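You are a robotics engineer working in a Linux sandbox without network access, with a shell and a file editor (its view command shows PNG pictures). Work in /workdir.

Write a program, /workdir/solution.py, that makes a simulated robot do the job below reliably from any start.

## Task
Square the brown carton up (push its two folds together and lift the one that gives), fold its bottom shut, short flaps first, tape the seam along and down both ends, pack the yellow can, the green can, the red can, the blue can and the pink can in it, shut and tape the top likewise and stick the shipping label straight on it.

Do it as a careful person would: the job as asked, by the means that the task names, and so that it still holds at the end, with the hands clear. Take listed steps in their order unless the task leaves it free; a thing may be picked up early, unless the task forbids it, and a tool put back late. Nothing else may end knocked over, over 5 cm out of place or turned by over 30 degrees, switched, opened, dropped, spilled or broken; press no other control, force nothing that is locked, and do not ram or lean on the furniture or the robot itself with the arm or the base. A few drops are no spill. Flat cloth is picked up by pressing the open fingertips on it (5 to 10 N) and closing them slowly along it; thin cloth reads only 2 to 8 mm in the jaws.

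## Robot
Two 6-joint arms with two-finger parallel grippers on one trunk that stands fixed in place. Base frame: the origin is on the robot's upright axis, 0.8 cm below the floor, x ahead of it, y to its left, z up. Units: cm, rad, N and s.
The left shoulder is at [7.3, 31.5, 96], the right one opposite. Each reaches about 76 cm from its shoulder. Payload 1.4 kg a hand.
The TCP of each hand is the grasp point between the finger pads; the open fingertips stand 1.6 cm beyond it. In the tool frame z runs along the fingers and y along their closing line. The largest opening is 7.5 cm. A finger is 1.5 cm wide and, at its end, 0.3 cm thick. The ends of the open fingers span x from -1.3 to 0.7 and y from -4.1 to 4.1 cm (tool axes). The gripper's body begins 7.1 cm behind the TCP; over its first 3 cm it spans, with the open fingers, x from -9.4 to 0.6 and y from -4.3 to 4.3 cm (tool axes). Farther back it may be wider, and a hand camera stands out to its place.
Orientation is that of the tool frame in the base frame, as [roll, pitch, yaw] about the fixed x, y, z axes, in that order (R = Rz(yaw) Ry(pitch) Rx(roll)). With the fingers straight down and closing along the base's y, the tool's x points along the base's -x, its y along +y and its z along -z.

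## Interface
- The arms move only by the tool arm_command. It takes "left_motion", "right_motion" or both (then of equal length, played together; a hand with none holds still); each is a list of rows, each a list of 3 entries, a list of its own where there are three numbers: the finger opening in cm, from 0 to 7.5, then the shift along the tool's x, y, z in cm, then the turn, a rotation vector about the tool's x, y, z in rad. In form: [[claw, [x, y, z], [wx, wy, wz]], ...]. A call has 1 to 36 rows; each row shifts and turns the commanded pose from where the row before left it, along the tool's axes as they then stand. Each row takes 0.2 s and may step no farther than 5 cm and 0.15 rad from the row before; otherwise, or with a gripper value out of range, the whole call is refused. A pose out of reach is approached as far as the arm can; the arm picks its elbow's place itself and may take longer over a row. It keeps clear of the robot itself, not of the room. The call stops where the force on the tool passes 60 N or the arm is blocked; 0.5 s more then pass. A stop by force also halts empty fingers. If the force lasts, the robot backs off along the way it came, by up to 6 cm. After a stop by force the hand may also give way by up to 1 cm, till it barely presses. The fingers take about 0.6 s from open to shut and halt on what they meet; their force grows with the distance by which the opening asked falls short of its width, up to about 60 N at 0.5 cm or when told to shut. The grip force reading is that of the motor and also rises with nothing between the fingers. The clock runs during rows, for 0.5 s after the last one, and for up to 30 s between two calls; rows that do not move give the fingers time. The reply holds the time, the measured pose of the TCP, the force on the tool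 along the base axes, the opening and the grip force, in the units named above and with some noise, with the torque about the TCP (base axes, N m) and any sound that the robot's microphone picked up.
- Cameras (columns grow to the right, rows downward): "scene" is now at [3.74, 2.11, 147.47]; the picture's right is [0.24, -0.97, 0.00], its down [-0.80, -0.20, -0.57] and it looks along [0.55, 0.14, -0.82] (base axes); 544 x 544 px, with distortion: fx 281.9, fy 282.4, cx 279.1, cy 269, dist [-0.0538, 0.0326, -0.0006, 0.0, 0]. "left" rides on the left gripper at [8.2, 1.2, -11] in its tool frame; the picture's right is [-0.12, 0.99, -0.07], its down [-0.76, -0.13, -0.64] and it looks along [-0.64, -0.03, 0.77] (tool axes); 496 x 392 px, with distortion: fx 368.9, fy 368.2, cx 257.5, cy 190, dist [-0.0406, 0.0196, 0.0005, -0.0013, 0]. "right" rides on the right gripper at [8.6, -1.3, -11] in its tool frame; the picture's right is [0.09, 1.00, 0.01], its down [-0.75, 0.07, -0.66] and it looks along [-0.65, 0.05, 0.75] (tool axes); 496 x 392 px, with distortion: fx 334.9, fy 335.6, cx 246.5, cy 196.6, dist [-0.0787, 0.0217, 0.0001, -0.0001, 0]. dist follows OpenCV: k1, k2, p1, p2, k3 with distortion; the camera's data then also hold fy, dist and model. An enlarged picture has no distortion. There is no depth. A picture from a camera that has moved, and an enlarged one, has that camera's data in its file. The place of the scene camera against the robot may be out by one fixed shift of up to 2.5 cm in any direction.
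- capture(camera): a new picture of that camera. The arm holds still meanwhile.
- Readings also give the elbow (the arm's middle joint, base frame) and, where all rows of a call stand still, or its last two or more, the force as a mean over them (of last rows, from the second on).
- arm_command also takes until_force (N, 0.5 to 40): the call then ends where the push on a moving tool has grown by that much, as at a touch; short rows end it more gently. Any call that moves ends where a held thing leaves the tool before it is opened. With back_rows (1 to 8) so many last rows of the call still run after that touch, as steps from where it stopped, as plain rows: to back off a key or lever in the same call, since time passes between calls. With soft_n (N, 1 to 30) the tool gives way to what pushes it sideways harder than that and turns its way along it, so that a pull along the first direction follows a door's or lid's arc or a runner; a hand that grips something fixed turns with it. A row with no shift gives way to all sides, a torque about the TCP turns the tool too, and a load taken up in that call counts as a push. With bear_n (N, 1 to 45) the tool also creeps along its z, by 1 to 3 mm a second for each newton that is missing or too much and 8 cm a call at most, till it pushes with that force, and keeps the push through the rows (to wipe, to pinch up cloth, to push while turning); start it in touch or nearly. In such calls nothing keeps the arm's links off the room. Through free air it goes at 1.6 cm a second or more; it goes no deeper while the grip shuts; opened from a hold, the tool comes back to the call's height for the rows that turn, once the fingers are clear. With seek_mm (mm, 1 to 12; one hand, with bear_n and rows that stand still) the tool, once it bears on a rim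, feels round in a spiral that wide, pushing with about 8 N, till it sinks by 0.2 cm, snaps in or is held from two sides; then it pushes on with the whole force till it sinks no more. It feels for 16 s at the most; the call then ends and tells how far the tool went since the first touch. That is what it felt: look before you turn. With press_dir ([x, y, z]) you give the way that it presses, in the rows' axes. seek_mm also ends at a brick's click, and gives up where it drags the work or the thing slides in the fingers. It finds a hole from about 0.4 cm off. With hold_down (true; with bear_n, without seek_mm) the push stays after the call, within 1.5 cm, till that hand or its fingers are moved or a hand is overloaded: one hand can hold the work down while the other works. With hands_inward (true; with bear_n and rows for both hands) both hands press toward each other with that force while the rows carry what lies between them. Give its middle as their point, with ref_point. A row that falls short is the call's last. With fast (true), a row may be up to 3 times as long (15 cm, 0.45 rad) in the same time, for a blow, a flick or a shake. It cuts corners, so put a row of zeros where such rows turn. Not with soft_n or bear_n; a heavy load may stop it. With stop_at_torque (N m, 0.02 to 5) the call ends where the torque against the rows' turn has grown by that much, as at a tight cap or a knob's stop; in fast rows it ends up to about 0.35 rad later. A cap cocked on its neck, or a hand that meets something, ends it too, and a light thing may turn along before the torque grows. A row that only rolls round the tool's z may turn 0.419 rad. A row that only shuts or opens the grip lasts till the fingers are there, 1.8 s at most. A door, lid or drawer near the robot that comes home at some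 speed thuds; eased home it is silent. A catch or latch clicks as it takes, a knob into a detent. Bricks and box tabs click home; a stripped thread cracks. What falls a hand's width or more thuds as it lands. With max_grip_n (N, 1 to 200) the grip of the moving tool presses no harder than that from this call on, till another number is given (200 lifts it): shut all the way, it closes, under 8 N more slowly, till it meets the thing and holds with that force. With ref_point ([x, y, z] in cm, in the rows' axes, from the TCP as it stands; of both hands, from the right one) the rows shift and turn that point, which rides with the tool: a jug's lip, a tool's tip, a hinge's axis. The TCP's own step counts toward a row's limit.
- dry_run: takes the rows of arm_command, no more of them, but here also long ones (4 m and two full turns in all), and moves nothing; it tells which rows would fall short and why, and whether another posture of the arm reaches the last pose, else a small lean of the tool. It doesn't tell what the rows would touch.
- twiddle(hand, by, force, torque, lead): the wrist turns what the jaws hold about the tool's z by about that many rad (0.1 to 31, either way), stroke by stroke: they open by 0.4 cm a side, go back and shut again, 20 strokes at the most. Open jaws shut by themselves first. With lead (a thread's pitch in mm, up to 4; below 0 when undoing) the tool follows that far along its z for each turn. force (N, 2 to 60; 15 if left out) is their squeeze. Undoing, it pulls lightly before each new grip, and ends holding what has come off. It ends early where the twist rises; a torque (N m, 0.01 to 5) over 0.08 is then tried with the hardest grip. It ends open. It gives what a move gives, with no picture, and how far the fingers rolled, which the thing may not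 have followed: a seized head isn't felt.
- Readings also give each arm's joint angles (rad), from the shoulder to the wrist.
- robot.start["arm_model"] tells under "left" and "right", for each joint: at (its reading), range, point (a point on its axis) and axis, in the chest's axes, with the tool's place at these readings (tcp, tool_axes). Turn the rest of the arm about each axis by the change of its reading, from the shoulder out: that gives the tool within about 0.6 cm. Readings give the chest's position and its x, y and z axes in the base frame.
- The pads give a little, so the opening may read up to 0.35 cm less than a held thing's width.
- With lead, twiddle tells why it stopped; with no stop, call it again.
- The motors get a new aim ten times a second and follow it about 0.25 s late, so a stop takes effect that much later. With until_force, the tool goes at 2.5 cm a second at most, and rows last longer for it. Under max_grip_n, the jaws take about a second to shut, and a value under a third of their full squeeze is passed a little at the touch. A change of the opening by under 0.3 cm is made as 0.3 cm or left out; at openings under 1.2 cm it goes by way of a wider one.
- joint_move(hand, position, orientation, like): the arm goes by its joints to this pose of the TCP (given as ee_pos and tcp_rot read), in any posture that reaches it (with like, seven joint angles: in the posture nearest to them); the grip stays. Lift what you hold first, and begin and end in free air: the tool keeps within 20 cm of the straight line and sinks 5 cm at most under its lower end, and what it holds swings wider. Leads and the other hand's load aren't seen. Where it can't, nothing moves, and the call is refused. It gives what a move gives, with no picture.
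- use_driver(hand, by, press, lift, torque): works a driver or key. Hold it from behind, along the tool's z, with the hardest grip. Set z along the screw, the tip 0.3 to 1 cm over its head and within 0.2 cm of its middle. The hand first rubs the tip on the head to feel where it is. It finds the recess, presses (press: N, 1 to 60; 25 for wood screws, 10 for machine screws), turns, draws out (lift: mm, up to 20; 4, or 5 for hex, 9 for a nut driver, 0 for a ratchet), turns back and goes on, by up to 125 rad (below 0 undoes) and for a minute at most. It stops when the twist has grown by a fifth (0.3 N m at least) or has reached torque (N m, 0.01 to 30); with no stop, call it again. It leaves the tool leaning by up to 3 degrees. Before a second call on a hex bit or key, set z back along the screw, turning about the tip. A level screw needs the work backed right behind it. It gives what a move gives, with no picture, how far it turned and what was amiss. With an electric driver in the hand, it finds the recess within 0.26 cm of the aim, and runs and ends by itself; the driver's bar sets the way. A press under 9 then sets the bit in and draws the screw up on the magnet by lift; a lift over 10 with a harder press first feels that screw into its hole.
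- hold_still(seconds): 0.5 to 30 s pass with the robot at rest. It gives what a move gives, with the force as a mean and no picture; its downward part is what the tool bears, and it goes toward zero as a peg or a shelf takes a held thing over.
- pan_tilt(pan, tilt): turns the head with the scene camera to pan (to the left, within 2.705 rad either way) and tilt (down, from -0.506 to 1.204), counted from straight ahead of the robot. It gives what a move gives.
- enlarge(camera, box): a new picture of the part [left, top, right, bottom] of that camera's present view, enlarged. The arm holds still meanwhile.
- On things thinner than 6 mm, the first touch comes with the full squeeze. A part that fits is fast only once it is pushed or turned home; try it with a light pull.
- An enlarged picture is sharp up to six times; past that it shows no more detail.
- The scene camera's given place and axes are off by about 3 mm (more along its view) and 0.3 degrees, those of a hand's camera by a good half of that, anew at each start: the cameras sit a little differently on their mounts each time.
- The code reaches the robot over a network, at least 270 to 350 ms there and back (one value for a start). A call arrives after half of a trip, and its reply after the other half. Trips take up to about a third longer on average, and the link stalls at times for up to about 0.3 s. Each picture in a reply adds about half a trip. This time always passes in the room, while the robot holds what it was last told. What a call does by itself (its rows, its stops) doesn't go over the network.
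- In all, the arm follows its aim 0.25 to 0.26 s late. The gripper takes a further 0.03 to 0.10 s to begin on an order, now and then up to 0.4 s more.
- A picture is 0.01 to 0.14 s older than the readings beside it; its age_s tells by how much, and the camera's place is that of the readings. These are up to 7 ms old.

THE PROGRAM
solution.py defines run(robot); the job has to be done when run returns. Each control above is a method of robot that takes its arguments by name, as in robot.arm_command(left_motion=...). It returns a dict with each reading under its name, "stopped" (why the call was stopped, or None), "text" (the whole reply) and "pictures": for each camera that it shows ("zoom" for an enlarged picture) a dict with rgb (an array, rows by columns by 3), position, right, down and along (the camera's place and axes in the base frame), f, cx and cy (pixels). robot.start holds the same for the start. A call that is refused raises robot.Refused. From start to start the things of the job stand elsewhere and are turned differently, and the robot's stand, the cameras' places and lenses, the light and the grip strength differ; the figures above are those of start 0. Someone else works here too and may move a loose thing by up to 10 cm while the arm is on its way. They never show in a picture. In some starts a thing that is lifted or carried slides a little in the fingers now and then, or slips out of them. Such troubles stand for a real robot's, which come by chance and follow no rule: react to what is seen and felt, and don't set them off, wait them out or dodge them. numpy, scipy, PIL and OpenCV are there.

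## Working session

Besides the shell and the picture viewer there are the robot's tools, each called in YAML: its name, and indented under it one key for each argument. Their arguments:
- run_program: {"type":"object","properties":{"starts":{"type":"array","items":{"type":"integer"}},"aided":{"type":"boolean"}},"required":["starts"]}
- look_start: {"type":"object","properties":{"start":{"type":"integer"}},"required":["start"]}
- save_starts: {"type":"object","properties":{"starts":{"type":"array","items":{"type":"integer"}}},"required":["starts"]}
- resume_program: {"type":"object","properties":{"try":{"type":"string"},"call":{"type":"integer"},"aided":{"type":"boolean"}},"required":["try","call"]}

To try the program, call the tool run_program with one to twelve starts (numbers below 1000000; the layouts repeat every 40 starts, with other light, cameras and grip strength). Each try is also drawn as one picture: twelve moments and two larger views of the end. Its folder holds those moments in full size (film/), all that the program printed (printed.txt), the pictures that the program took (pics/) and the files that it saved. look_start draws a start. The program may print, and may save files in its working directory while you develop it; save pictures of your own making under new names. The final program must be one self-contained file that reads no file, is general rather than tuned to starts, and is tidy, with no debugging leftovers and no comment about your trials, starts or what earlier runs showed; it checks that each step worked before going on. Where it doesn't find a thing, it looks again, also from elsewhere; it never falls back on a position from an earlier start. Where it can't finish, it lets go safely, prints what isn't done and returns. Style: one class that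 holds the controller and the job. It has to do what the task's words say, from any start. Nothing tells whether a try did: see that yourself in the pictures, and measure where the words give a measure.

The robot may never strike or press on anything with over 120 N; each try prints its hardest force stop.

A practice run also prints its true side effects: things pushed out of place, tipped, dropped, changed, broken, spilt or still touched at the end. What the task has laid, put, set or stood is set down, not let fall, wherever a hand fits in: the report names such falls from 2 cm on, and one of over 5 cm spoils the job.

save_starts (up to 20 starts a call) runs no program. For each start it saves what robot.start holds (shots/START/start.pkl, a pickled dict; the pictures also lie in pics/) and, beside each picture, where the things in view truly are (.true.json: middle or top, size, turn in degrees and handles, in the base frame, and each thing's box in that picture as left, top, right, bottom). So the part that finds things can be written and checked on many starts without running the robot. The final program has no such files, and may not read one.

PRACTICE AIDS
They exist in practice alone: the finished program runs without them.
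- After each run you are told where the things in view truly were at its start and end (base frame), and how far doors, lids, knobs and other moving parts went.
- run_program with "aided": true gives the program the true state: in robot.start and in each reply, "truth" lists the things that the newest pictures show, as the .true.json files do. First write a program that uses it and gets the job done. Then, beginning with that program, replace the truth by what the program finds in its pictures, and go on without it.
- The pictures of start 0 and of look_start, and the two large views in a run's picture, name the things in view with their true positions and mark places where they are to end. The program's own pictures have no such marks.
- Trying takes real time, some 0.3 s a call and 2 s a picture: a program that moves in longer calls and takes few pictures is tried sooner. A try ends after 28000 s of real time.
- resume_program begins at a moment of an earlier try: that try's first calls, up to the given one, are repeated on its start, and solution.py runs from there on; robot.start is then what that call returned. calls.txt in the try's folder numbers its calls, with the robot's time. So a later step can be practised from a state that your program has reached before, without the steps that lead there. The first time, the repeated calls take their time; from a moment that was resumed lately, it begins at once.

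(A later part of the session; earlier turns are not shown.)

```bash
cd /workdir && cat src/00_head.py src/constants.py src/helpers.py src/init.py
```

```text
"""Sets up a flat carton, packs five cans in it, tapes it shut and labels it.

Units are cm, N and rad in the base frame; the angles of flaps and leans are in degrees.
An "aim" is a tuple (TCP position, tool axes, finger opening, force to exert).
A "box" is a tuple (middle, axes, half sizes), an "arm" one of (side, shoulder, axes of its mount).
"""
import re
from contextlib import suppress
from itertools import product

import cv2
import numpy as np
from scipy.ndimage import map_coordinates
from scipy.spatial.transform import Rotation

rad, deg, norm = np.radians, np.degrees, np.linalg.norm
EYE = np.eye(3)
X, Y, Z = EYE
NIL = np.zeros(3)


def vec(*values):
    return np.array(values, float)


# The robot
HANDS = ('left', 'right')
SIDE = {'left': -1.0, 'right': 1.0}
OTHER = {'left': 'right', 'right': 'left'}
ARMS = {hand: (SIDE[hand], vec(6, -30 * SIDE[hand], 96), EYE) for hand in HANDS}
JOINT_LOW = vec(-2.583, -1.536, 0.035, -1.536, 0.035, -2.059)
JOINT_HIGH = vec(3.019, 2.059, 3.054, 1.536, 3.107, 2.059)
JOINT_STIFFNESS = vec(80, 80, 80, 10, 10, 10)
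JOINT_SAG = rad(vec(0, 1.0, 0.33, 2.9, 3.3, 0))
JOINT_PLAY = rad(vec(0.17, 0.04, 0, 0, 0.15, 0.05))
JOINT_LEVER = vec(45, 45, 35, 22, 17, 9)
PARKED = vec(-0.75, 0.1, 1.5, 1.2, 1.57, 0)
WRIST_TO_TCP = vec(4.4, 0, 16.63)
FINGERTIP = vec(0, 0, 1.6)
TRUNK = [(vec(0, 0, 81.5), EYE, vec(16.2, 45, 3)), (vec(5, 30, 90), EYE, vec(5, 5, 8)),
         (vec(5, -30, 90), EYE, vec(5, 5, 8)), (vec(-5, 0, 115), EYE, vec(4, 4, 35)),
         (vec(2, 0, 150), EYE, vec(7, 7, 7))]
#CONSTANTS


def unit(v):
    return v / norm(v, axis=-1, keepdims=True)


def rotation(rotvec):
    return Rotation.from_rotvec(rotvec).as_matrix()


def rotvec_of(matrix):
    return Rotation.from_matrix(matrix).as_rotvec()


def turn(axis, angle):
    """Rotation about the coordinate axis 0, 1 or 2, for one angle or an array of them."""
    i, j = (axis + 1) % 3, (axis + 2) % 3
    m = np.zeros(np.shape(angle) + (3, 3))
    m[..., axis, axis] = 1
    m[..., i, i] = m[..., j, j] = np.cos(angle)
    m[..., j, i] = np.sin(angle)
    m[..., i, j] = -m[..., j, i]
    return m


def frame(z, x):
    """Axes with the given z, and x as near to the given one as can be."""
    z = unit(z)
    x = unit(x - z * (z @ x))
    return np.column_stack([x, np.cross(z, x), z])


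def links(arm, q):
    """Origin and axes of upper arm, forearm, wrist, hand and tool, for one posture or many."""
    s, shoulder, mount = arm
    base = mount @ turn(2, s * q[..., 0])
    upper = base @ turn(1, q[..., 1])
    fore = upper @ turn(1, q[..., 2])
    wrist = fore @ turn(1, q[..., 3])
    tool = wrist @ turn(0, s * (q[..., 4] - np.pi / 2)) @ turn(2, s * q[..., 5])
    steps = [base @ vec(2, 0, 0), upper @ vec(0, 0, 26.4), fore @ vec(-6, 0, 24.5), wrist @ vec(0, 0, 7.4),
             tool @ WRIST_TO_TCP]
    return list(zip(shoulder + np.cumsum(steps, axis=0), (upper, fore, wrist, tool, tool)))


def forward(arm, q):
    return links(arm, q)[-1]


def inverse(arm, p, axes):
    """Joint angles for a tool pose, and their margin to the limits (below 0: out of reach)."""
    s, shoulder, mount = arm
    w = (p - axes @ WRIST_TO_TCP - shoulder) @ mount
    swing = np.arctan2(w[1], w[0])
    m = turn(2, -swing) @ mount.T @ axes
    pitch = (np.arctan2(m[0, 2], m[2, 2]) + 0.5) % (2 * np.pi) - 0.5
    out, up = np.hypot(w[0], w[1]) - 2 - 7.4 * np.sin(pitch), w[2] - 7.4 * np.cos(pitch)
    upper, fore, span = 26.4, 25.224, np.hypot(out, up)
    bend = np.arccos(np.clip((span ** 2 - upper ** 2 - fore ** 2) / (2 * upper * fore), -1, 1))
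    lift = np.arctan2(out, up) - np.arctan2(fore * np.sin(bend), upper + fore * np.cos(bend))
    elbow = bend + 0.2402
    q = vec(s * swing, lift, elbow, pitch - lift - elbow, np.pi / 2 - s * np.arcsin(np.clip(m[1, 2], -1, 1)),
            s * np.arctan2(m[1, 0], m[1, 1]))
    return q, min((q - JOINT_LOW).min(), (JOINT_HIGH - q).min(), (upper + fore - span) / 10)


def jacobian(arm, q, point):
    """Motion (m) of a point on the tool for each joint's turn."""
    (p0, upper), (p1, _), (p2, wrist), (p3, tool), _ = links(arm, q)
    s, y = arm[0], upper[:, 1]
    axes = np.array([s * Z, y, y, y, s * wrist[:, 0], s * tool[:, 2]])
    return np.cross(axes, point - np.array([arm[1], p0, p1, p2, p3, p3])).T / 100


def hand_balls(opening):
    """Balls (x, y, z, radius) in the tool frame that cover the gripper and its camera."""
    w = opening / 2
    half = np.array([(-0.3, w + 0.1, 0.8, 0.9), (-1, w + 0.2, -1.5, 1.5), (-1.8, w + 0.4, -4.3, 2.3),
                     (-5, w + 0.6, -6, 2), (-1.7, 2, -9, 2.9), (-7, 2, -9, 2.9)])
    middle = [(-4.4, 0, -13, 3.5), (-4.4, 0, -17, 4.5), (8.4, 0, -11, 2.8), (3.5, 0, -11.5, 1.6)]
    return np.vstack([middle, half, half * vec(1, -1, 1, 1)])


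def arm_balls(arm, postures, balls):
    """Middles and radii of balls that cover the arm and the given balls on its tool."""
    _, (elbow, fore), (_, wrist), (neck, _), (p, tool) = links(arm, postures)
    arm = [elbow, neck + wrist @ vec(-6.7, 0, 0)] + [elbow + fore @ vec(-6, 0, z) for z in (4, 9, 14, 19, 24.5)]
    on_tool = p[:, None] + np.einsum('nij,kj->nki', tool, balls[:, :3])
    return np.hstack([np.stack(arm, 1), on_tool]), np.r_[5, 4.7, 4, 3.5, 3.5, 3.5, 4.5, balls[:, 3]]


def box_gap(points, box):
    middle, axes, half = box
    d = np.abs((points - middle) @ axes) - half
    return norm(np.maximum(d, 0), axis=-1) + np.minimum(d.max(-1), 0)


def project(picture, points):
    """Pixels of points of the base frame."""
    local = (points - picture['position']) @ picture['axes']
    n = local[..., :2] / local[..., 2:]
    r2 = (n ** 2).sum(-1, keepdims=True)
    return picture['centre'] + picture['focus'] * n * (1 + picture['k'][0] * r2 + picture['k'][1] * r2 ** 2)


def rays(picture, pixels):
    """Directions in the base frame that pixels look along."""
    n = seen = (pixels - picture['centre']) / picture['focus']
    for _ in range(5):
        r2 = (n ** 2).sum(-1, keepdims=True)
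        n = seen / (1 + picture['k'][0] * r2 + picture['k'][1] * r2 ** 2)
    return unit(n @ picture['axes'][:, :2].T + picture['axes'][:, 2])


def on_level(picture, pixels, height):
    """Points at a given height that pixels show."""
    d = rays(picture, pixels)
    return picture['position'] + d * (height - picture['position'][2]) / d[..., 2:]


def fit(errors, x, tolerances):
    """Gauss-Newton; errors(x) gives the measurements' errors, weighed robustly, and the priors' ones."""
    for tolerance in tolerances:
        measured, prior = errors(x)
        now = np.r_[measured, prior]
        weight = np.r_[(1 + (measured / tolerance) ** 2) ** -0.5, np.ones(len(prior))]
        slope = np.array([np.concatenate(errors(x + step)) - now for step in 1e-3 * np.eye(len(x))]) * 1e3
        x = x - np.linalg.lstsq((slope * weight).T, now * weight, rcond=None)[0]
    return x
#HELPERS


class CartonPacker:
    """The controller of both arms, the eyes and the job. A step that fails raises RuntimeError."""

    def __init__(self, robot):
        self.robot = robot
        self.reading = dict(robot.start)
        self.arm = dict(ARMS)
        self.joint_offset = {hand: np.zeros(6) for hand in HANDS}
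        self.camera_offset = np.zeros(6)
        self.obstacles = {'table': (vec(60, 0, 43), EYE, vec(45, 90, 43))}
        self.aim, self.posture, self.commanded = {}, {}, {}
        self.last_way = {hand: np.zeros(6) for hand in HANDS}
        self.held = {hand: None for hand in HANDS}
        for hand in HANDS:
            self.take_over(hand, self.opening(hand))
#INIT

# The carton. Its frame has x along the seam and lies in the middle of the upper rim; while the carton is
# flat or on its side, it lies on the table under the middle of the lower long wall.
LENGTH, WIDTH, HEIGHT, FLAP, BOARD = 21.2, 15.2, 11.1, 7.5, 0.37

# The cans: place in the carton, and the hand's tilt that keeps it and its camera off the upright flaps
SLOTS = {'yellow': (6.9, 3, 35), 'green': (4.2, -3, 24), 'red': (-0.8, 3, -5), 'blue': (-4.1, -3, -12),
         'pink': (-7, 3, -12)}

# The tape gun. Its frame lies in its middle, with x along the handle toward the roll.
GUN_ROLLER, GUN_ROLL, GUN_GRIP = vec(14.15, -5.05, 0), vec(2.9, 0.95, 0), vec(-6.2, -1.6, -0.7)
GUN_PARTS = {'gun handle': (vec(-9, -1.6, -0.8), vec(6.3, 1.2, 2.1)), 'gun roll': (GUN_ROLL, vec(5.1, 5.1, 2.9)),
             'gun nose': (vec(11.5, -3.5, 0), vec(3.8, 2.8, 2.9))}
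GUN_BALLS = np.array([(-14, -1.6, 0, 1.6), (-11, -1.6, 0, 1.6), (13, -4, 0, 3), (9.5, -3, 0, 3)]
                     + [(2.9 + 3 * np.cos(a), 0.95 + 3 * np.sin(a), 0, 3) for a in np.arange(6) * np.pi / 3])


def plan_view(picture, middle, axes, half, density):
    """The picture laid on the plane of the first two axes; columns run along the first, rows along the second."""
    a, b = (np.arange(-round(h * density), round(h * density) + 1) / density for h in half)
    pixels = project(picture, middle + a[None, :, None] * axes[:, 0] + b[:, None, None] * axes[:, 1])
    return cv2.remap(picture['rgb'], pixels.astype(np.float32), None, cv2.INTER_LINEAR)


def opened(mask, size):
    """The mask without what is thinner than size."""
    disc = cv2.getStructuringElement(cv2.MORPH_ELLIPSE, (size, size))
    return cv2.morphologyEx(mask.astype(np.uint8), cv2.MORPH_OPEN, disc)


def blobs(mask):
    """The pixels of each connected part of a mask, the largest first."""
    count, parts, stats, _ = cv2.connectedComponentsWithStats(mask.astype(np.uint8))
    return [np.argwhere(parts == i)[:, ::-1] for i in sorted(range(1, count), key=lambda i: -stats[i, 4])]


def yaw_of(pose):
    return np.arctan2(pose[1][1, 0], pose[1][0, 0])


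def between(a, b, t):
    """The pose part of the way from one pose to another."""
    return a[0] + (b[0] - a[0]) * t, a[1] @ rotation(rotvec_of(a[1].T @ b[1]) * t)


def placed(pose, aim):
    """An aim given in the frame of a pose."""
    return pose[0] + pose[1] @ aim[0], pose[1] @ aim[1], aim[2], pose[1] @ aim[3]


def changed(aim, shift=NIL, opening=None, force=NIL):
    return aim[0] + shift, aim[1], aim[2] if opening is None else opening, force


def touch(point, axes, opening=0, force=NIL):
    """The aim that has the middle of the fingertips at a point."""
    return point - axes @ FINGERTIP, axes, opening, force


def downward(heading, tilt):
    """Tool axes with the camera toward a heading, and the fingers down and tilted away from it."""
    return turn(2, heading) @ turn(1, rad(tilt)) @ frame(-Z, X)


def on_flap(out, angle, radius, force=0, opening=0, tilt=20, lean=0.3, give=0):
    """The aim (carton frame) with the outer finger's tip on the outer face of the flap on the side out.

    The hand tilts outward, and leans along the hinge toward the robot; give moves it inward.
    """
    hinge, ahead = (out * LENGTH / 2 - 0.3 * Z, Y) if out[0] else (out * WIDTH / 2, X)
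    flap, hand = (rotation(np.cross(out, Z) * rad(a)) for a in (angle, -tilt))
    point = hinge + flap @ (radius * Z + 0.2 * out) - hand @ out * opening / 2 - give * out
    return touch(point, frame(hand @ -Z + lean * ahead, -ahead), opening, -force * flap @ out)
        self.overview = self.white = self.table = self.table_outline = self.bench = None
        self.carton = self.stance = self.shear = self.flaps = None
        self.cans, self.can_radius, self.gun, self.label = {}, None, None, None
```

```bash
cd /workdir && cat src/10_motion.py src/dev.py
```

```text
    # ------------------------------------------------------------------ readings

    def call(self, name, **arguments):
        reply = getattr(self.robot, name)(**arguments)
        self.reading.update(reply)
        return reply

    def opening(self, hand):
        return self.reading[hand + '_opening']

    def read_pose(self, hand):
        return (vec(*self.reading[hand + '_ee_pos']),
                Rotation.from_euler('xyz', self.reading[hand + '_tcp_rot']).as_matrix())

    def joint_error(self, hand, q):
        """What the joints' readings lack: zero errors, sag and play."""
        neck, axes = links(ARMS[hand], q)[3]
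        lever = jacobian(ARMS[hand], q, neck + axes @ vec(1, 0, 6))[2]
        return self.joint_offset[hand] - JOINT_SAG * lever - JOINT_PLAY * self.last_way[hand]

    def joints(self, hand):
        q = inverse(ARMS[hand], *self.read_pose(hand))[0]
        return q + self.joint_error(hand, q)

    def pose(self, hand):
        return forward(self.arm[hand], self.joints(hand))

    def tip(self, hand, pose=None):
        """The point that works: between the fingertips, or on the thing held."""
        p, axes = (pose or self.pose(hand))[:2]
        return p + axes @ (self.held[hand]['tip'] if self.held[hand] else FINGERTIP)

    def lag(self, hand):
        """Where the working point is, seen from where it is meant to be."""
        return self.tip(hand) - self.tip(hand, self.aim[hand])

    def push(self, hand):
        """The force that the working point exerts, from the give of the soft joints."""
        q, trust = self.joints(hand), 1 / vec(0.4, 1.2, 0.8, 0.1, 0.1, 0.1)
        torque = JOINT_STIFFNESS * (self.posture[hand] - q)
        lever = jacobian(self.arm[hand], q, self.tip(hand)) * trust
        return self.aim[hand][3] + np.linalg.lstsq(lever.T, torque * trust, rcond=None)[0]

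    # ------------------------------------------------------------------ motion

    def take_over(self, hand, opening, reset=False):
        """Goes on from where the hand is. The robot does so after a stop; else it has to be reset."""
        self.commanded[hand] = self.read_pose(hand)
        if reset:
            with suppress(self.robot.Refused):
                self.call('joint_move', hand=hand, position=self.reading[hand + '_ee_pos'],
                          orientation=self.reading[hand + '_tcp_rot'])
        self.posture[hand] = self.joints(hand)
        self.aim[hand] = (*self.pose(hand), float(np.clip(opening, 0, 7.5)), NIL)

    def lead(self, hand, aim):
        """The pose to command so that the soft joints reach the aim against friction, load and force."""
        p, axes, _, force = aim
        q = np.clip(inverse(self.arm[hand], p, axes)[0], JOINT_LOW, JOINT_HIGH)
        friction = vec(4.5, 0.39 * norm((p - axes @ WRIST_TO_TCP - ARMS[hand][1])[:2]), 10, 8, 7, 7) / 1000
        self.last_way[hand] = np.clip(self.last_way[hand] + 2 * (q - self.posture[hand]) / friction, -1, 1)
        self.posture[hand], self.aim[hand] = q, aim
        torque = force @ jacobian(self.arm[hand], q, self.tip(hand, aim))
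        if self.held[hand]:
            torque += self.held[hand]['weight'] * jacobian(self.arm[hand], q, p + axes @ self.held[hand]['middle'])[2]
        q = q - self.joint_error(hand, q) + friction * self.last_way[hand] + torque / JOINT_STIFFNESS
        q[2] = max(q[2], 0.3)
        return forward(ARMS[hand], np.clip(q, JOINT_LOW + 0.02, JOINT_HIGH - 0.02))

    def rows_for(self, aims):
        """Rows of arm_command that take the hands on to their next aims."""
        steps = {}
        for hand, aim in aims.items():
            p, axes = self.commanded[hand]
            self.commanded[hand] = new = self.lead(hand, aim)
            steps[hand] = (float(aim[2]), (new[0] - p) @ axes, rotvec_of(axes.T @ new[1]))
        n = 1 + int(max(max(norm(shift) / 4.9, norm(spin) / 0.148) for _, shift, spin in steps.values()))
        return [{hand: [opening, (shift @ rotation(spin * i / n) / n).tolist(), (spin / n).tolist()]
                 for hand, (opening, shift, spin) in steps.items()} for i in range(n)]

    def play(self, paths):
        """Runs lists of closely spaced aims, one list a hand, and gives the text of the replies."""
        aims = [dict(zip(paths, step)) for step in zip(*paths.values())]
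        rows, done, text = [], 0, ''
        while rows or done < len(aims):
            while done < len(aims) and len(rows) < 36:
                rows += [(done, row) for row in self.rows_for(aims[done])]
                done += 1
            batch, rows = rows[:36], rows[36:]
            reply = self.call('arm_command', **{h + '_motion': [row[h] for _, row in batch] for h in paths})
            text += reply['text']
            trouble = reply['stopped'] or ('out of reach' if 'out of reach' in reply['text'] else None)
            if trouble:
                for hand in paths:
                    self.take_over(hand, batch[0][1][hand][0], trouble == 'out of reach')
                loss = re.search(r'row (\d+) \((\w+) hand\): the held thing left', trouble)
                if not loss or self.held[loss[2]]:
                    raise RuntimeError(f'a move failed: {trouble}')
                rows, done = [], min(batch[min(int(loss[1]), len(batch)) - 1][0] + 1, len(aims) - 1)
        return text

    def move(self, pose=(NIL, EYE), step=1.5, spin=0.1, dwell=0, **ways):
        """Straight moves of left and right through an aim or a list of them, given in the frame of a pose.

        Step and spin are the most for a row; dwell is a number of rows at rest after the move.
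        """
        ways = {hand: [self.aim[hand]] + [placed(pose, aim) for aim in (way if isinstance(way, list) else [way])]
                for hand, way in ways.items()}
        paths = {hand: [] for hand in ways}
        for k in range(1, max(map(len, ways.values()))):
            legs = {hand: (way[min(k, len(way)) - 1], way[min(k, len(way) - 1)]) for hand, way in ways.items()}
            n = 1 + int(max(max(norm(b[0] - a[0]) / step, norm(rotvec_of(a[1].T @ b[1])) / spin,
                                norm(b[3] - a[3]) / 3) for a, b in legs.values()) - 1e-6)
            for hand, (a, b) in legs.items():
                paths[hand] += [(*between(a, b, t), b[2], a[3] + (b[3] - a[3]) * t) for t in np.arange(1, n + 1) / n]
        return self.play({hand: path + path[-1:] * dwell for hand, path in paths.items()})

    def move_both(self, pose, aim_of, waypoints, **options):
        """Both hands through aim_of(hand, *waypoint)."""
        self.move(pose, **{hand: [aim_of(hand, *w) for w in waypoints] for hand in HANDS}, **options)

    def nudge(self, hand, shift, step=1.5):
        self.move(step=step, **{hand: changed(self.aim[hand], shift)})

    def grip(self, opening, *hands):
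        self.move(dwell=2, **{hand: changed(self.aim[hand], opening=opening) for hand in hands})

    def margin(self, hand, *aims):
        """How far the joints stay from their limits in all of the aims."""
        return min(inverse(self.arm[hand], *aim[:2])[1] for aim in aims)

    def balls_at(self, hand, *aims):
        """Middles and radii of balls that cover the arm in all of the aims."""
        postures = np.array([inverse(self.arm[hand], *aim[:2])[0] for aim in aims])
        points, radii = arm_balls(self.arm[hand], postures, hand_balls(aims[0][2]))
        return points.reshape(-1, 3), np.tile(radii, len(aims))

    def gaps(self, balls, *ignored):
        """The gap between some balls and each obstacle."""
        return {name: (box_gap(balls[0], box) - balls[1]).min()
                for name, box in [*self.obstacles.items(), *enumerate(TRUNK)] if name not in ignored}

    def clearance(self, hand, postures, opening):
        """Least gap from the arm and its load to the other arm, the trunk and the obstacles."""
        def balls(h, w):
            return np.vstack([hand_balls(w)] + ([self.held[h]['balls']] if self.held[h] else []))

        other = OTHER[hand]
        points, radii = arm_balls(self.arm[hand], np.atleast_2d(postures), balls(hand, opening))
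        others, their_radii = arm_balls(self.arm[other], self.posture[other][None], balls(other, self.aim[other][2]))
        gap = (norm(points[:, :, None] - others[0], axis=-1) - their_radii).min(-1) - 1
        for box in TRUNK + list(self.obstacles.values()):
            gap = np.minimum(gap, box_gap(points, box))
        return (gap - radii).min(1)

    def route(self, hand, start, goal, opening):
        """Postures that lead from start to goal round the obstacles."""
        def distance(a, b):
            return norm((a - b) * JOINT_LEVER, axis=-1)

        def free(a, b):
            q = np.linspace(a, b, int(distance(a, b) / 2) + 2)
            needed = np.minimum(ends[0] + 0.15 * distance(q, start), ends[1] + 0.15 * distance(q, goal)) - 0.2
            return (self.clearance(hand, q, opening) > np.minimum(2.5, needed)).all()

        ends = self.clearance(hand, [start, goal], opening)
        if free(start, goal):
            return [start, goal]
        random = np.random.default_rng(0)
        trees, found = ([[start]], [[goal]]), []
        for i in range(2000):
            q = start + (goal - start) * random.uniform(-0.1, 1.1)
            q = q + random.normal(size=6) * random.uniform(2, 12 + i / 40) / JOINT_LEVER
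            q = np.clip(q, JOINT_LOW + vec(0.1, 0.1, 0.5, 0.1, 0.1, 0.1), JOINT_HIGH - 0.1)
            if self.clearance(hand, q, opening)[0] < 2.5:
                continue
            grown = []
            for tree in trees:
                for path in tree[:1] + sorted(tree[1:], key=lambda branch: distance(branch[-1], q))[:1]:
                    if free(path[-1], q):
                        tree.append(path + [q])
                        grown.append(tree[-1])
                        break
            if len(grown) == 2:
                found.append(np.array(grown[0] + grown[1][-2::-1]))
            if found and i > 80:
                return min(found, key=lambda way: distance(way[1:], way[:-1]).sum())
        raise RuntimeError(f'the {hand} arm finds no free way')

    def travel(self, hand, aim, pose=(NIL, EYE)):
        """Goes through free air to an aim; the fingers change their opening half way."""
        goal, margin = inverse(self.arm[hand], *placed(pose, aim)[:2])
        if margin < 0:
            raise RuntimeError(f'the {hand} arm does not reach')
        before = self.aim[hand][2]
        way = self.route(hand, self.posture[hand], goal, max(aim[2], before))
        poses = []
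        for a, b in zip(way, way[1:]):
            p, axes = forward(self.arm[hand], np.linspace(a, b, 21))
            spins = rotvec_of(axes[:-1].transpose(0, 2, 1) @ axes[1:])
            n = 1 + int(20 * max(norm(np.diff(p, axis=0), axis=1).max() / 4.3, norm(spins, axis=1).max() / 0.13))
            poses += zip(*forward(self.arm[hand], np.linspace(a, b, n + 1)[1:]))
        self.play({hand: [(*pose, before if i < len(poses) // 2 else aim[2], NIL) for i, pose in enumerate(poses)]})

    def park(self, *hands):
        for hand in hands:
            self.travel(hand, (*forward(self.arm[hand], PARKED), 7.5, NIL))

import pickle, base64, json, traceback, time
np.set_printoptions(precision=2,suppress=True,linewidth=170)
class Dev(CartonPacker):
    def __init__(s,robot,state=None):
        s.n=0; super().__init__(robot); s.__dict__.update(state or {})
        if state and 'overview' in state: s.overview['rgb']=cv2.imdecode(s.overview['rgb'],1)
    def log(s,*a):
        with open('log.txt','a') as f: print(f'[{s.n}]',*[round(float(v),2) if isinstance(v,float) else v for v in a],file=f)
    def dump(s,name,v): pickle.dump(v,open(name+'.pkl','wb'))
    def save(s,tag=''):
        s.dump(f'state_{s.n}',{k:v for k,v in s.__dict__.items() if k not in('robot','reading','misses')}|({'overview':s.overview|{'rgb':cv2.imencode('.jpg',s.overview['rgb'],[1,97])[1]}} if hasattr(s,'overview') else {})|{'reading':{k:v for k,v in s.reading.items() if k!='pictures'}}); s.log('CHECKPOINT',tag,'t',s.reading['t'])
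    def call(s,name,**kw):
        s.n+=1; r=super().call(name,**kw)
        if r.get('stopped'): s.log('STOP',r['stopped'])
        for l in r['text'].split('\n'):
            if l and not l.startswith(('t:','left_','right_','chest','head','left joints','right joints','stopped','taken','stops so far')) and 'times; it has' not in l and set(l[7:].split(', '))!={'rip'}: s.log('TEXT',l)
        if r.get('truth') and r.get('pictures'): json.dump(r['truth'],open(f'truth_{s.n:03d}.json','w'))
        return r
    def lead(s,h,aim):
        m=inverse(s.arm[h],*aim[:2])
        if m[1]<0 and getattr(s,'warned',0)!=s.n: s.warned=s.n; s.log('UNREACHABLE',h,aim[0],*m)
        return super().lead(h,aim)
    def picture(s,camera='scene',at=None,half=None):
        c=super().picture(camera,at,half); k=camera[0] if at is None else 'z'
        cv2.imwrite(f'p{s.n:03d}{k}.jpg',c['rgb'][...,::-1],[1,97]); s.dump(f'p{s.n:03d}{k}',{a:b for a,b in c.items() if a!='rgb'}|{'q':{h:s.joints(h) for h in HANDS},'w':{h:s.opening(h) for h in HANDS},'state':{k:v for k,v in s.__dict__.items() if k not in('robot','reading','overview','misses')}})
        return c
    def show(s,tag='',hands=HANDS):
        s.log(tag,*[v for h in hands for v in ('|',h[0],s.tip(h).round(1),'lag',s.lag(h).round(1),'F',s.push(h).round(0),'w',s.opening(h))])
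    def truth(s): return {t['name']:t for t in s.reading.get('truth',[])}
    def tell(s,tag=''):
        T=s.truth(); b=T.get('brown carton'); i=T.get('brown carton inside')
        if T: s.log(tag,'TRUE',' '.join(''.join(w[:2] for w in k.split()[2:4])+'=%.0f'%t['now'] for k,t in sorted(T.items()) if abs(t.get('now',0))>0.9 and k[-9:] not in ('back wall','ight wall')),b and (b['centre'],b['yaw'],b['tilt']),i and i['top'])
    def snap(s,tag='',at=None,half=22):
        c=s.picture('scene',at,half); s.tell(tag); return c

def guarded(job):
    def run(robot):
        s=Dev(robot,STATE)
        try: job(s)
        except Exception: s.log('FAILED',' | '.join(l.strip() for l in traceback.format_exc().split('\n')[3:] if l.strip(' ~^') and 'File' not in l)[-700:])
        s.save('end')
    return run
```

```bash
cd /workdir && cat src/20_calib.py src/40_cans.py
```

```text
    # ------------------------------------------------------------------ cameras

    def picture(self, camera='scene', at=None, half=None):
        """A picture with its camera's corrected pose; with at, an enlarged one of that spot of the scene."""
        if at is None:
            raw = self.call('capture', camera=camera)['pictures'][camera]
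        else:
            size = self.overview['rgb'].shape[0]
            r = min(size / 2, half * self.overview['focus'][0] / ((at - self.overview['position'])
                                                                  @ self.overview['axes'][:, 2]))
            u = np.clip(project(self.overview, at), r, size - r)
            raw = self.call('enlarge', camera=camera, box=[int(v) for v in np.r_[u - r, u + r]])['pictures']['zoom']
        position, axes = vec(*raw['position']), frame(vec(*raw['along']), vec(*raw['right']))
        if camera == 'scene':
            position, axes = position + self.camera_offset[:3], rotation(self.camera_offset[3:]) @ axes
        else:
            (read_p, read_axes), (p, true_axes) = self.read_pose(camera), self.pose(camera)
            correction = true_axes @ read_axes.T
            position, axes = p + correction @ (position - read_p), correction @ axes
        return {'rgb': np.asarray(raw['rgb'], np.uint8), 'position': position, 'axes': axes,
                'focus': vec(raw['f'], raw.get('fy', raw['f'])), 'centre': vec(raw['cx'], raw['cy']),
                'k': raw.get('dist', (0, 0))}

    @staticmethod
    def features(picture):
        grey = cv2.normalize(cv2.cvtColor(picture['rgb'], cv2.COLOR_RGB2GRAY), None, 0, 255, cv2.NORM_MINMAX)
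        points, looks = cv2.SIFT_create(1500, contrastThreshold=0.03).detectAndCompute(grey, None)
        return np.array([point.pt for point in points]), looks

    def find_leaflet(self):
        """The rough middle of the leaflet: where the table holds the most print."""
        points = on_level(self.overview, self.features(self.overview)[0], 85)
        points = points[(points[:, 0] > 45) & (norm(points[:, :2], axis=1) < 105)]
        near = norm(points[:, None] - points, axis=-1) < 18
        return points[near[near.sum(1).argmax()]].mean(0)

    def tour(self, hand, poses, opening, stops):
        """Visits some of the poses, as unlike each other as can be, and yields at each."""
        choice = np.array([q for q, margin in (inverse(self.arm[hand], *pose) for pose in poses) if margin > 0.2])
        choice = choice[self.clearance(hand, choice, opening) > 3]
        chosen = [PARKED]
        for _ in range(min(stops, len(choice))):
            apart = norm((choice[:, None] - np.array(chosen)) * vec(3, 2, 2, 1, 1, 0.7), axis=-1)
            chosen.append(choice[apart.min(1).argmax()])
        del chosen[0]
        while chosen:
            q = chosen.pop(np.abs(chosen - self.posture[hand]).max(1).argmin())
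            self.travel(hand, (*forward(self.arm[hand], q), opening, NIL))
            yield

    @staticmethod
    def poses_facing(hand, target):
        """Poses in which the hand's camera sees the target."""
        random = np.random.default_rng(0)
        for _ in range(1500):
            eye = random.uniform((18, -18, 94), (48, 40, 128)) * vec(1, -SIDE[hand], 1)
            axes = frame(target - eye, random.normal(size=3)) @ frame(vec(-0.54, 0, 0.84), X).T
            yield eye - axes @ vec(8.4, 0, -11), axes

    def poses_showing_tip(self, hand):
        """Poses in which the scene camera sees the shut fingers' tip against a light ground."""
        random, eye = np.random.default_rng(0), self.overview['position']
        brightness = self.overview['rgb'].max(2)
        light = cv2.erode(brightness, np.ones((21, 21))) > 0.5 * self.white.max()
        for _ in range(2500):
            tip = random.uniform((26, -12, 88), (52, 26, 103)) * vec(1, -SIDE[hand], 1)
            axes = frame(vec(0, 0.5 * SIDE[hand], -1) + 0.6 * random.normal(size=3), random.normal(size=3))
            sight, pose = unit(tip - eye), (tip - axes @ FINGERTIP, axes)
            column, row = project(self.overview, tip).astype(int)
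            q, margin = inverse(self.arm[hand], *pose)
            if margin > 0.2 and light[row, column] and abs(sight @ axes[:, 2]) < 0.6:
                points, radii = arm_balls(self.arm[hand], q[None], hand_balls(0))
                off = norm(np.cross(points[0] - tip - 1.5 * axes[:, 2], sight), axis=1)
                if (off > radii + 1)[radii > 1.55].all():
                    yield pose

    def sight_tip(self, hand):
        """The ray from the scene camera to the shut fingers' tip."""
        p, axes = self.pose(hand)
        picture = self.picture(at=p + axes @ FINGERTIP, half=5)
        root, end = project(picture, np.array([p, p + axes @ FINGERTIP]))
        brightness = cv2.GaussianBlur(picture['rgb'].max(2), (0, 0), 1.5)
        near = norm(np.indices(brightness.shape).T - len(brightness) / 2, axis=-1) < 0.37 * len(brightness)
        dark = near & (brightness < np.percentile(brightness, (3, 80)) @ (0.6, 0.4))
        for pixels in blobs(opened(dark, 9))[:1]:
            along = pixels @ unit(end - root)
            pixels = pixels[along > along.max() - 35]
            if pixels.std(0).max() < 22:
                return [(hand, self.joints(hand), rays(picture, pixels.mean(0)))]
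        return []

    def sight_leaflet(self, hand, sheet, print_on_sheet):
        """Rays from the scene camera and from the hand's one (tool frame) to the same bits of print."""
        picture = self.picture(hand)
        points, looks = self.features(picture)
        pairs = cv2.BFMatcher().knnMatch(looks, print_on_sheet[1], k=2) if len(points) else []
        pairs = np.array([(a.queryIdx, a.trainIdx) for a, b in pairs if a.distance < 0.8 * b.distance])
        if len(pairs) < 15:
            return []
        here, there = points[pairs[:, 0]], print_on_sheet[0][pairs[:, 1]]
        good = np.flatnonzero(cv2.findHomography(there, here, cv2.RANSAC, 3)[1])
        if len(np.unique(there[good], axis=0)) < 12:
            return []
        good = good[np.linspace(0, len(good) - 1, min(len(good), 50)).astype(int)]
        p, axes = self.pose(hand)
        return [(hand, self.joints(hand), rays(sheet, there[good]), (picture['position'] - p) @ axes,
                 rays(picture, here[good]) @ axes)]

    def adjust(self, sights, leaflet):
        """Fits the arms and the cameras so that the rays of all sights meet; the leaflet is a plane."""
        spread = {'joints': np.tile(rad([1.2, 1.2, 1.2, 3, 3, 3]), (2, 1)),
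                  'mounts': np.tile([0.7, 0.7, 0.3, 0.01, 0.012, 0.005], (2, 1)),
                  'cameras': np.tile([0.2, 0.2, 0.2, 0.0035, 0.0035, 0.0035], (2, 1)),
                  'scene': vec(1.2, 1.2, 1.2, 0.0035, 0.0035, 0.0035), 'plane': vec(8, 0.5, 0.5),
                  'scatter': np.full((len(sights), 6), rad(0.1))}
        ends = np.cumsum([s.size for s in spread.values()])
        to_leaflet = leaflet - self.overview['position']

        def unpack(x):
            v = {name: s * part.reshape(s.shape) for (name, s), part in zip(spread.items(), np.split(x, ends))}
            return v, {hand: (SIDE[hand], ARMS[hand][1] + m[:3], rotation(m[3:] - 0.01 * Y))
                       for hand, m in zip(HANDS, v['mounts'])}

        def errors(x):
            v, arms = unpack(x)
            eye, head, misses = self.overview['position'] + v['scene'][:3], rotation(v['scene'][3:]), []
            normal = frame(to_leaflet, Z) @ vec(*v['plane'][1:], 1)
            postures = np.array([sight[1] for sight in sights]) + v['scatter']
            for hand, offset, camera in zip(HANDS, v['joints'], v['cameras']):
                lens = rotation(camera[3:])
                for (owner, _, seen, *own), p, axes in zip(sights, *forward(arms[hand], postures + offset)):
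                    seen = seen @ head.T
                    if owner == hand and own:
                        points = eye + seen * ((norm(to_leaflet) + v['plane'][0]) / (seen @ normal))[:, None]
                        meant = unit(points - p - axes @ (own[0] + camera[:3]))
                        misses.append(500 * (meant - own[1] @ (axes @ lens).T).ravel())
                    elif owner == hand:
                        misses.append(np.cross(p + 1.3 * axes[:, 2] - eye, seen) / 0.08)
            self.misses = misses  #DEV
            return np.concatenate(misses), x

        v, self.arm = unpack(fit(errors, np.zeros(ends[-1]), [100, 20, 4, 1.5, 1.5]))
        self.joint_offset, self.camera_offset = dict(zip(HANDS, v['joints'])), v['scene']
        self.log('tips', [round(0.08 * float(norm(m)), 2) for m in self.misses if len(m) == 3], 'views', [round(float(np.median(abs(m))), 1) for m in self.misses if len(m) > 3], 'scatter', deg(v['scatter']).std(), 'joints', deg(v['joints']).round(1).tolist(), 'scene', v['scene'][:3])  #DEV
        eye = self.overview['position'] + v['scene'][:3]
        return eye + to_leaflet + v['plane'][0] * unit(to_leaflet), unit(frame(to_leaflet, Z) @ vec(*v['plane'][1:], 1))

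    def calibrate(self):
        """Finds the errors of the arms and of the scene camera from views of the leaflet and the fingertips."""
        self.park(*HANDS)
        self.call('pan_tilt', pan=0, tilt=0.95)
        self.overview = self.picture()
        self.white = np.median(plan_view(self.overview, vec(50, 0, 74), EYE, (20, 55), 1).reshape(-1, 3), axis=0)
        middle = self.find_leaflet()
        self.obstacles['leaflet'] = (middle, frame(Z, middle), vec(12, 24, 15))
        sheet = self.picture(at=middle, half=24)
        print_on_sheet, sights = self.features(sheet), []
        for hand in HANDS:
            before = len(sights)
            for _ in self.tour(hand, self.poses_facing(hand, middle), 7.5, 7):
                sights += self.sight_leaflet(hand, sheet, print_on_sheet)
            for _ in self.tour(hand, self.poses_showing_tip(hand), 0, 10):
                sights += self.sight_tip(hand)
            self.park(hand)
            if len(sights) - before < 7:
                raise RuntimeError(f'the {hand} hand is not seen well enough')
        self.dump('sights', (sights, middle))  #DEV
        middle, normal = self.adjust(sights, middle)
        self.obstacles['leaflet'] = (middle, frame(normal, Z), vec(18, 25, 1))
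        self.overview = self.picture()
        for hand in HANDS:
            self.take_over(hand, 7.5, True)

    # ------------------------------------------------------------------ cans

    def note_can(self, colour, top):
        half = vec(self.can_radius, self.can_radius, (top[2] - self.table) / 2)
        self.cans[colour], self.obstacles[colour] = top, (top - half[2] * Z, EYE, half)

    def can_grasp(self, colour, top, tilts):
        """The left hand's best tilt and aim for a can with its top at a point, or None."""
        choice = []
        for tilt in tilts:
            for heading in rad(np.arange(0, 360, 10)):
                aim = (top - 1.2 * Z, downward(heading, tilt), 7.5, NIL)
                margin = self.margin('left', aim, changed(aim, 12 * Z))
                if margin > 0.12:
                    gap = min(self.gaps(self.balls_at('left', aim), colour).values())
                    choice += [(min(gap, 1.5) + 3 * min(margin, 0.5) - abs(tilt - 15) / 40, tilt, aim)] * int(gap > -0.3)
        return max(choice, key=lambda entry: entry[0])[1:] if choice else None

    def take_can(self, colour, tilt):
        """Grips a can and gives the aim in which it was gripped."""
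        for _ in range(4):
            top = self.cans[colour]
            grasp = self.can_grasp(colour, top, [tilt])
            if grasp is None:
                raise RuntimeError(f'the {colour} can is out of reach')
            self.travel('left', changed(grasp[1], 7 * Z))
            self.see_can(colour, 'left')
            if norm(self.cans[colour] - top) < 1.5:
                aim = changed(grasp[1], self.cans[colour] - top)
                self.move(left=[changed(aim, 4 * Z), aim])
                self.grip(0, 'left')
                if abs(self.opening('left') - 2 * self.can_radius) < 0.8:
                    depth = top[2] - self.table - 1.2
                    balls = np.c_[np.outer(np.linspace(1, depth - 2, 3), -aim[1][2]), [self.can_radius + 0.4] * 3]
                    self.held['left'] = {'tip': -depth * aim[1][2], 'weight': 2, 'middle': NIL, 'balls': balls}
                    del self.obstacles[colour]
                    return aim
                self.grip(7.5, 'left')
                self.nudge('left', 7 * Z)
        raise RuntimeError(f'the {colour} can could not be gripped')

    def set_can_down(self, colour, aim, opening):
        self.move(left=[changed(aim, 1.2 * Z, 0), changed(aim, -0.1 * Z, 0, -2 * Z)], step=0.8)
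        self.held['left'] = None
        self.move(left=changed(aim, opening=opening), dwell=3)
        self.note_can(colour, aim[0] + 1.2 * Z)

    def shift_can(self, colour, zone=None, tilt_next=None):
        """Stands a can on a free spot outside a zone of balls, where it can be gripped with tilt_next."""
        top = self.cans[colour]
        spots = np.array([(x, y, top[2]) for x in range(22, 64, 2) for y in range(8, 70, 2)])
        spots = spots[[self.inside_table(spot) > 6 for spot in spots]]
        boxes = [box for name, box in self.obstacles.items() if name not in (colour, 'table')]
        ways = np.linspace(top, spots, 25) * vec(1, 1, 0) + (self.table + 2.5) * Z
        room = np.min([box_gap(ways, box) for box in boxes], axis=0) - self.can_radius
        free = room.min(0) > np.minimum(room[0], 1) - 0.1
        cost = (norm(spots - top, axis=1) + 25 * ~free + 10 * np.maximum(4.5 - room[-1], 0)
                + 2 * np.maximum(norm((spots - ARMS['left'][1])[:, :2], axis=1) - 44, 0))
        allowed = room[-1] > 2
        if zone:
            allowed &= (norm(spots[:, None] - zone[0], axis=-1) - zone[1]).min(1) > self.can_radius + 2.5
        for i in sorted(np.flatnonzero(allowed), key=cost.__getitem__):
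            tilts = [tilt for tilt in (0, 15, 30, 45, 60, 70) if self.can_grasp(colour, spots[i], [tilt])]
            grasp = self.can_grasp(colour, top, tilts)
            if grasp and (tilt_next is None or self.can_grasp(colour, spots[i], [tilt_next])):
                start, end = self.take_can(colour, grasp[0]), self.can_grasp(colour, spots[i], grasp[:1])[1]
                postures = np.linspace(*(inverse(self.arm['left'], *aim[:2])[0] for aim in (start, end)), 9)
                way = [(start[0] + (end[0] - start[0]) * k / 8 + 1.8 * Z,
                        downward(yaw_of(forward(self.arm['left'], q)), grasp[0]), 0, NIL) for k, q in enumerate(postures)]
                if free[i] and norm(self.cans[colour] - top) < 1 and self.margin('left', *way) > 0.05 \
                        and min(self.gaps(self.balls_at('left', start, *way)).values()) > -0.3:
                    self.move(left=way, step=2.5)
                else:
                    self.nudge('left', 11 * Z)
                    self.travel('left', changed(end, 11 * Z, 0))
                self.set_can_down(colour, end, 7.5)
                self.nudge('left', 7 * Z)
                return
        raise RuntimeError(f'there is no free spot for the {colour} can')

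    def pack_can(self, colour):
        x, y, tilt = SLOTS[colour]
        if self.can_grasp(colour, self.cans[colour], [tilt]) is None:
            self.shift_can(colour, tilt_next=tilt)
        height = self.take_can(colour, tilt)[0][2] - self.table
        width = self.opening('left')
        self.nudge('left', 11 * Z, 2.5)
        slot = (vec(x, y, height + 2 * BOARD - HEIGHT), downward(np.pi, tilt), 0, NIL)
        self.travel('left', changed(slot, 21 * Z), self.carton)
        self.see_carton()
        self.move(self.carton, left=[changed(slot, 20 * Z), changed(slot, 2 * Z)], step=2)
        self.snap('in', self.carton[0]); self.show('in', ['left'])  #DEV
        self.set_can_down(colour, placed(self.carton, slot), width + 0.9)
        self.show('set', ['left'])  #DEV
        self.nudge('left', 15 * Z, 2)
        self.see_carton()
```

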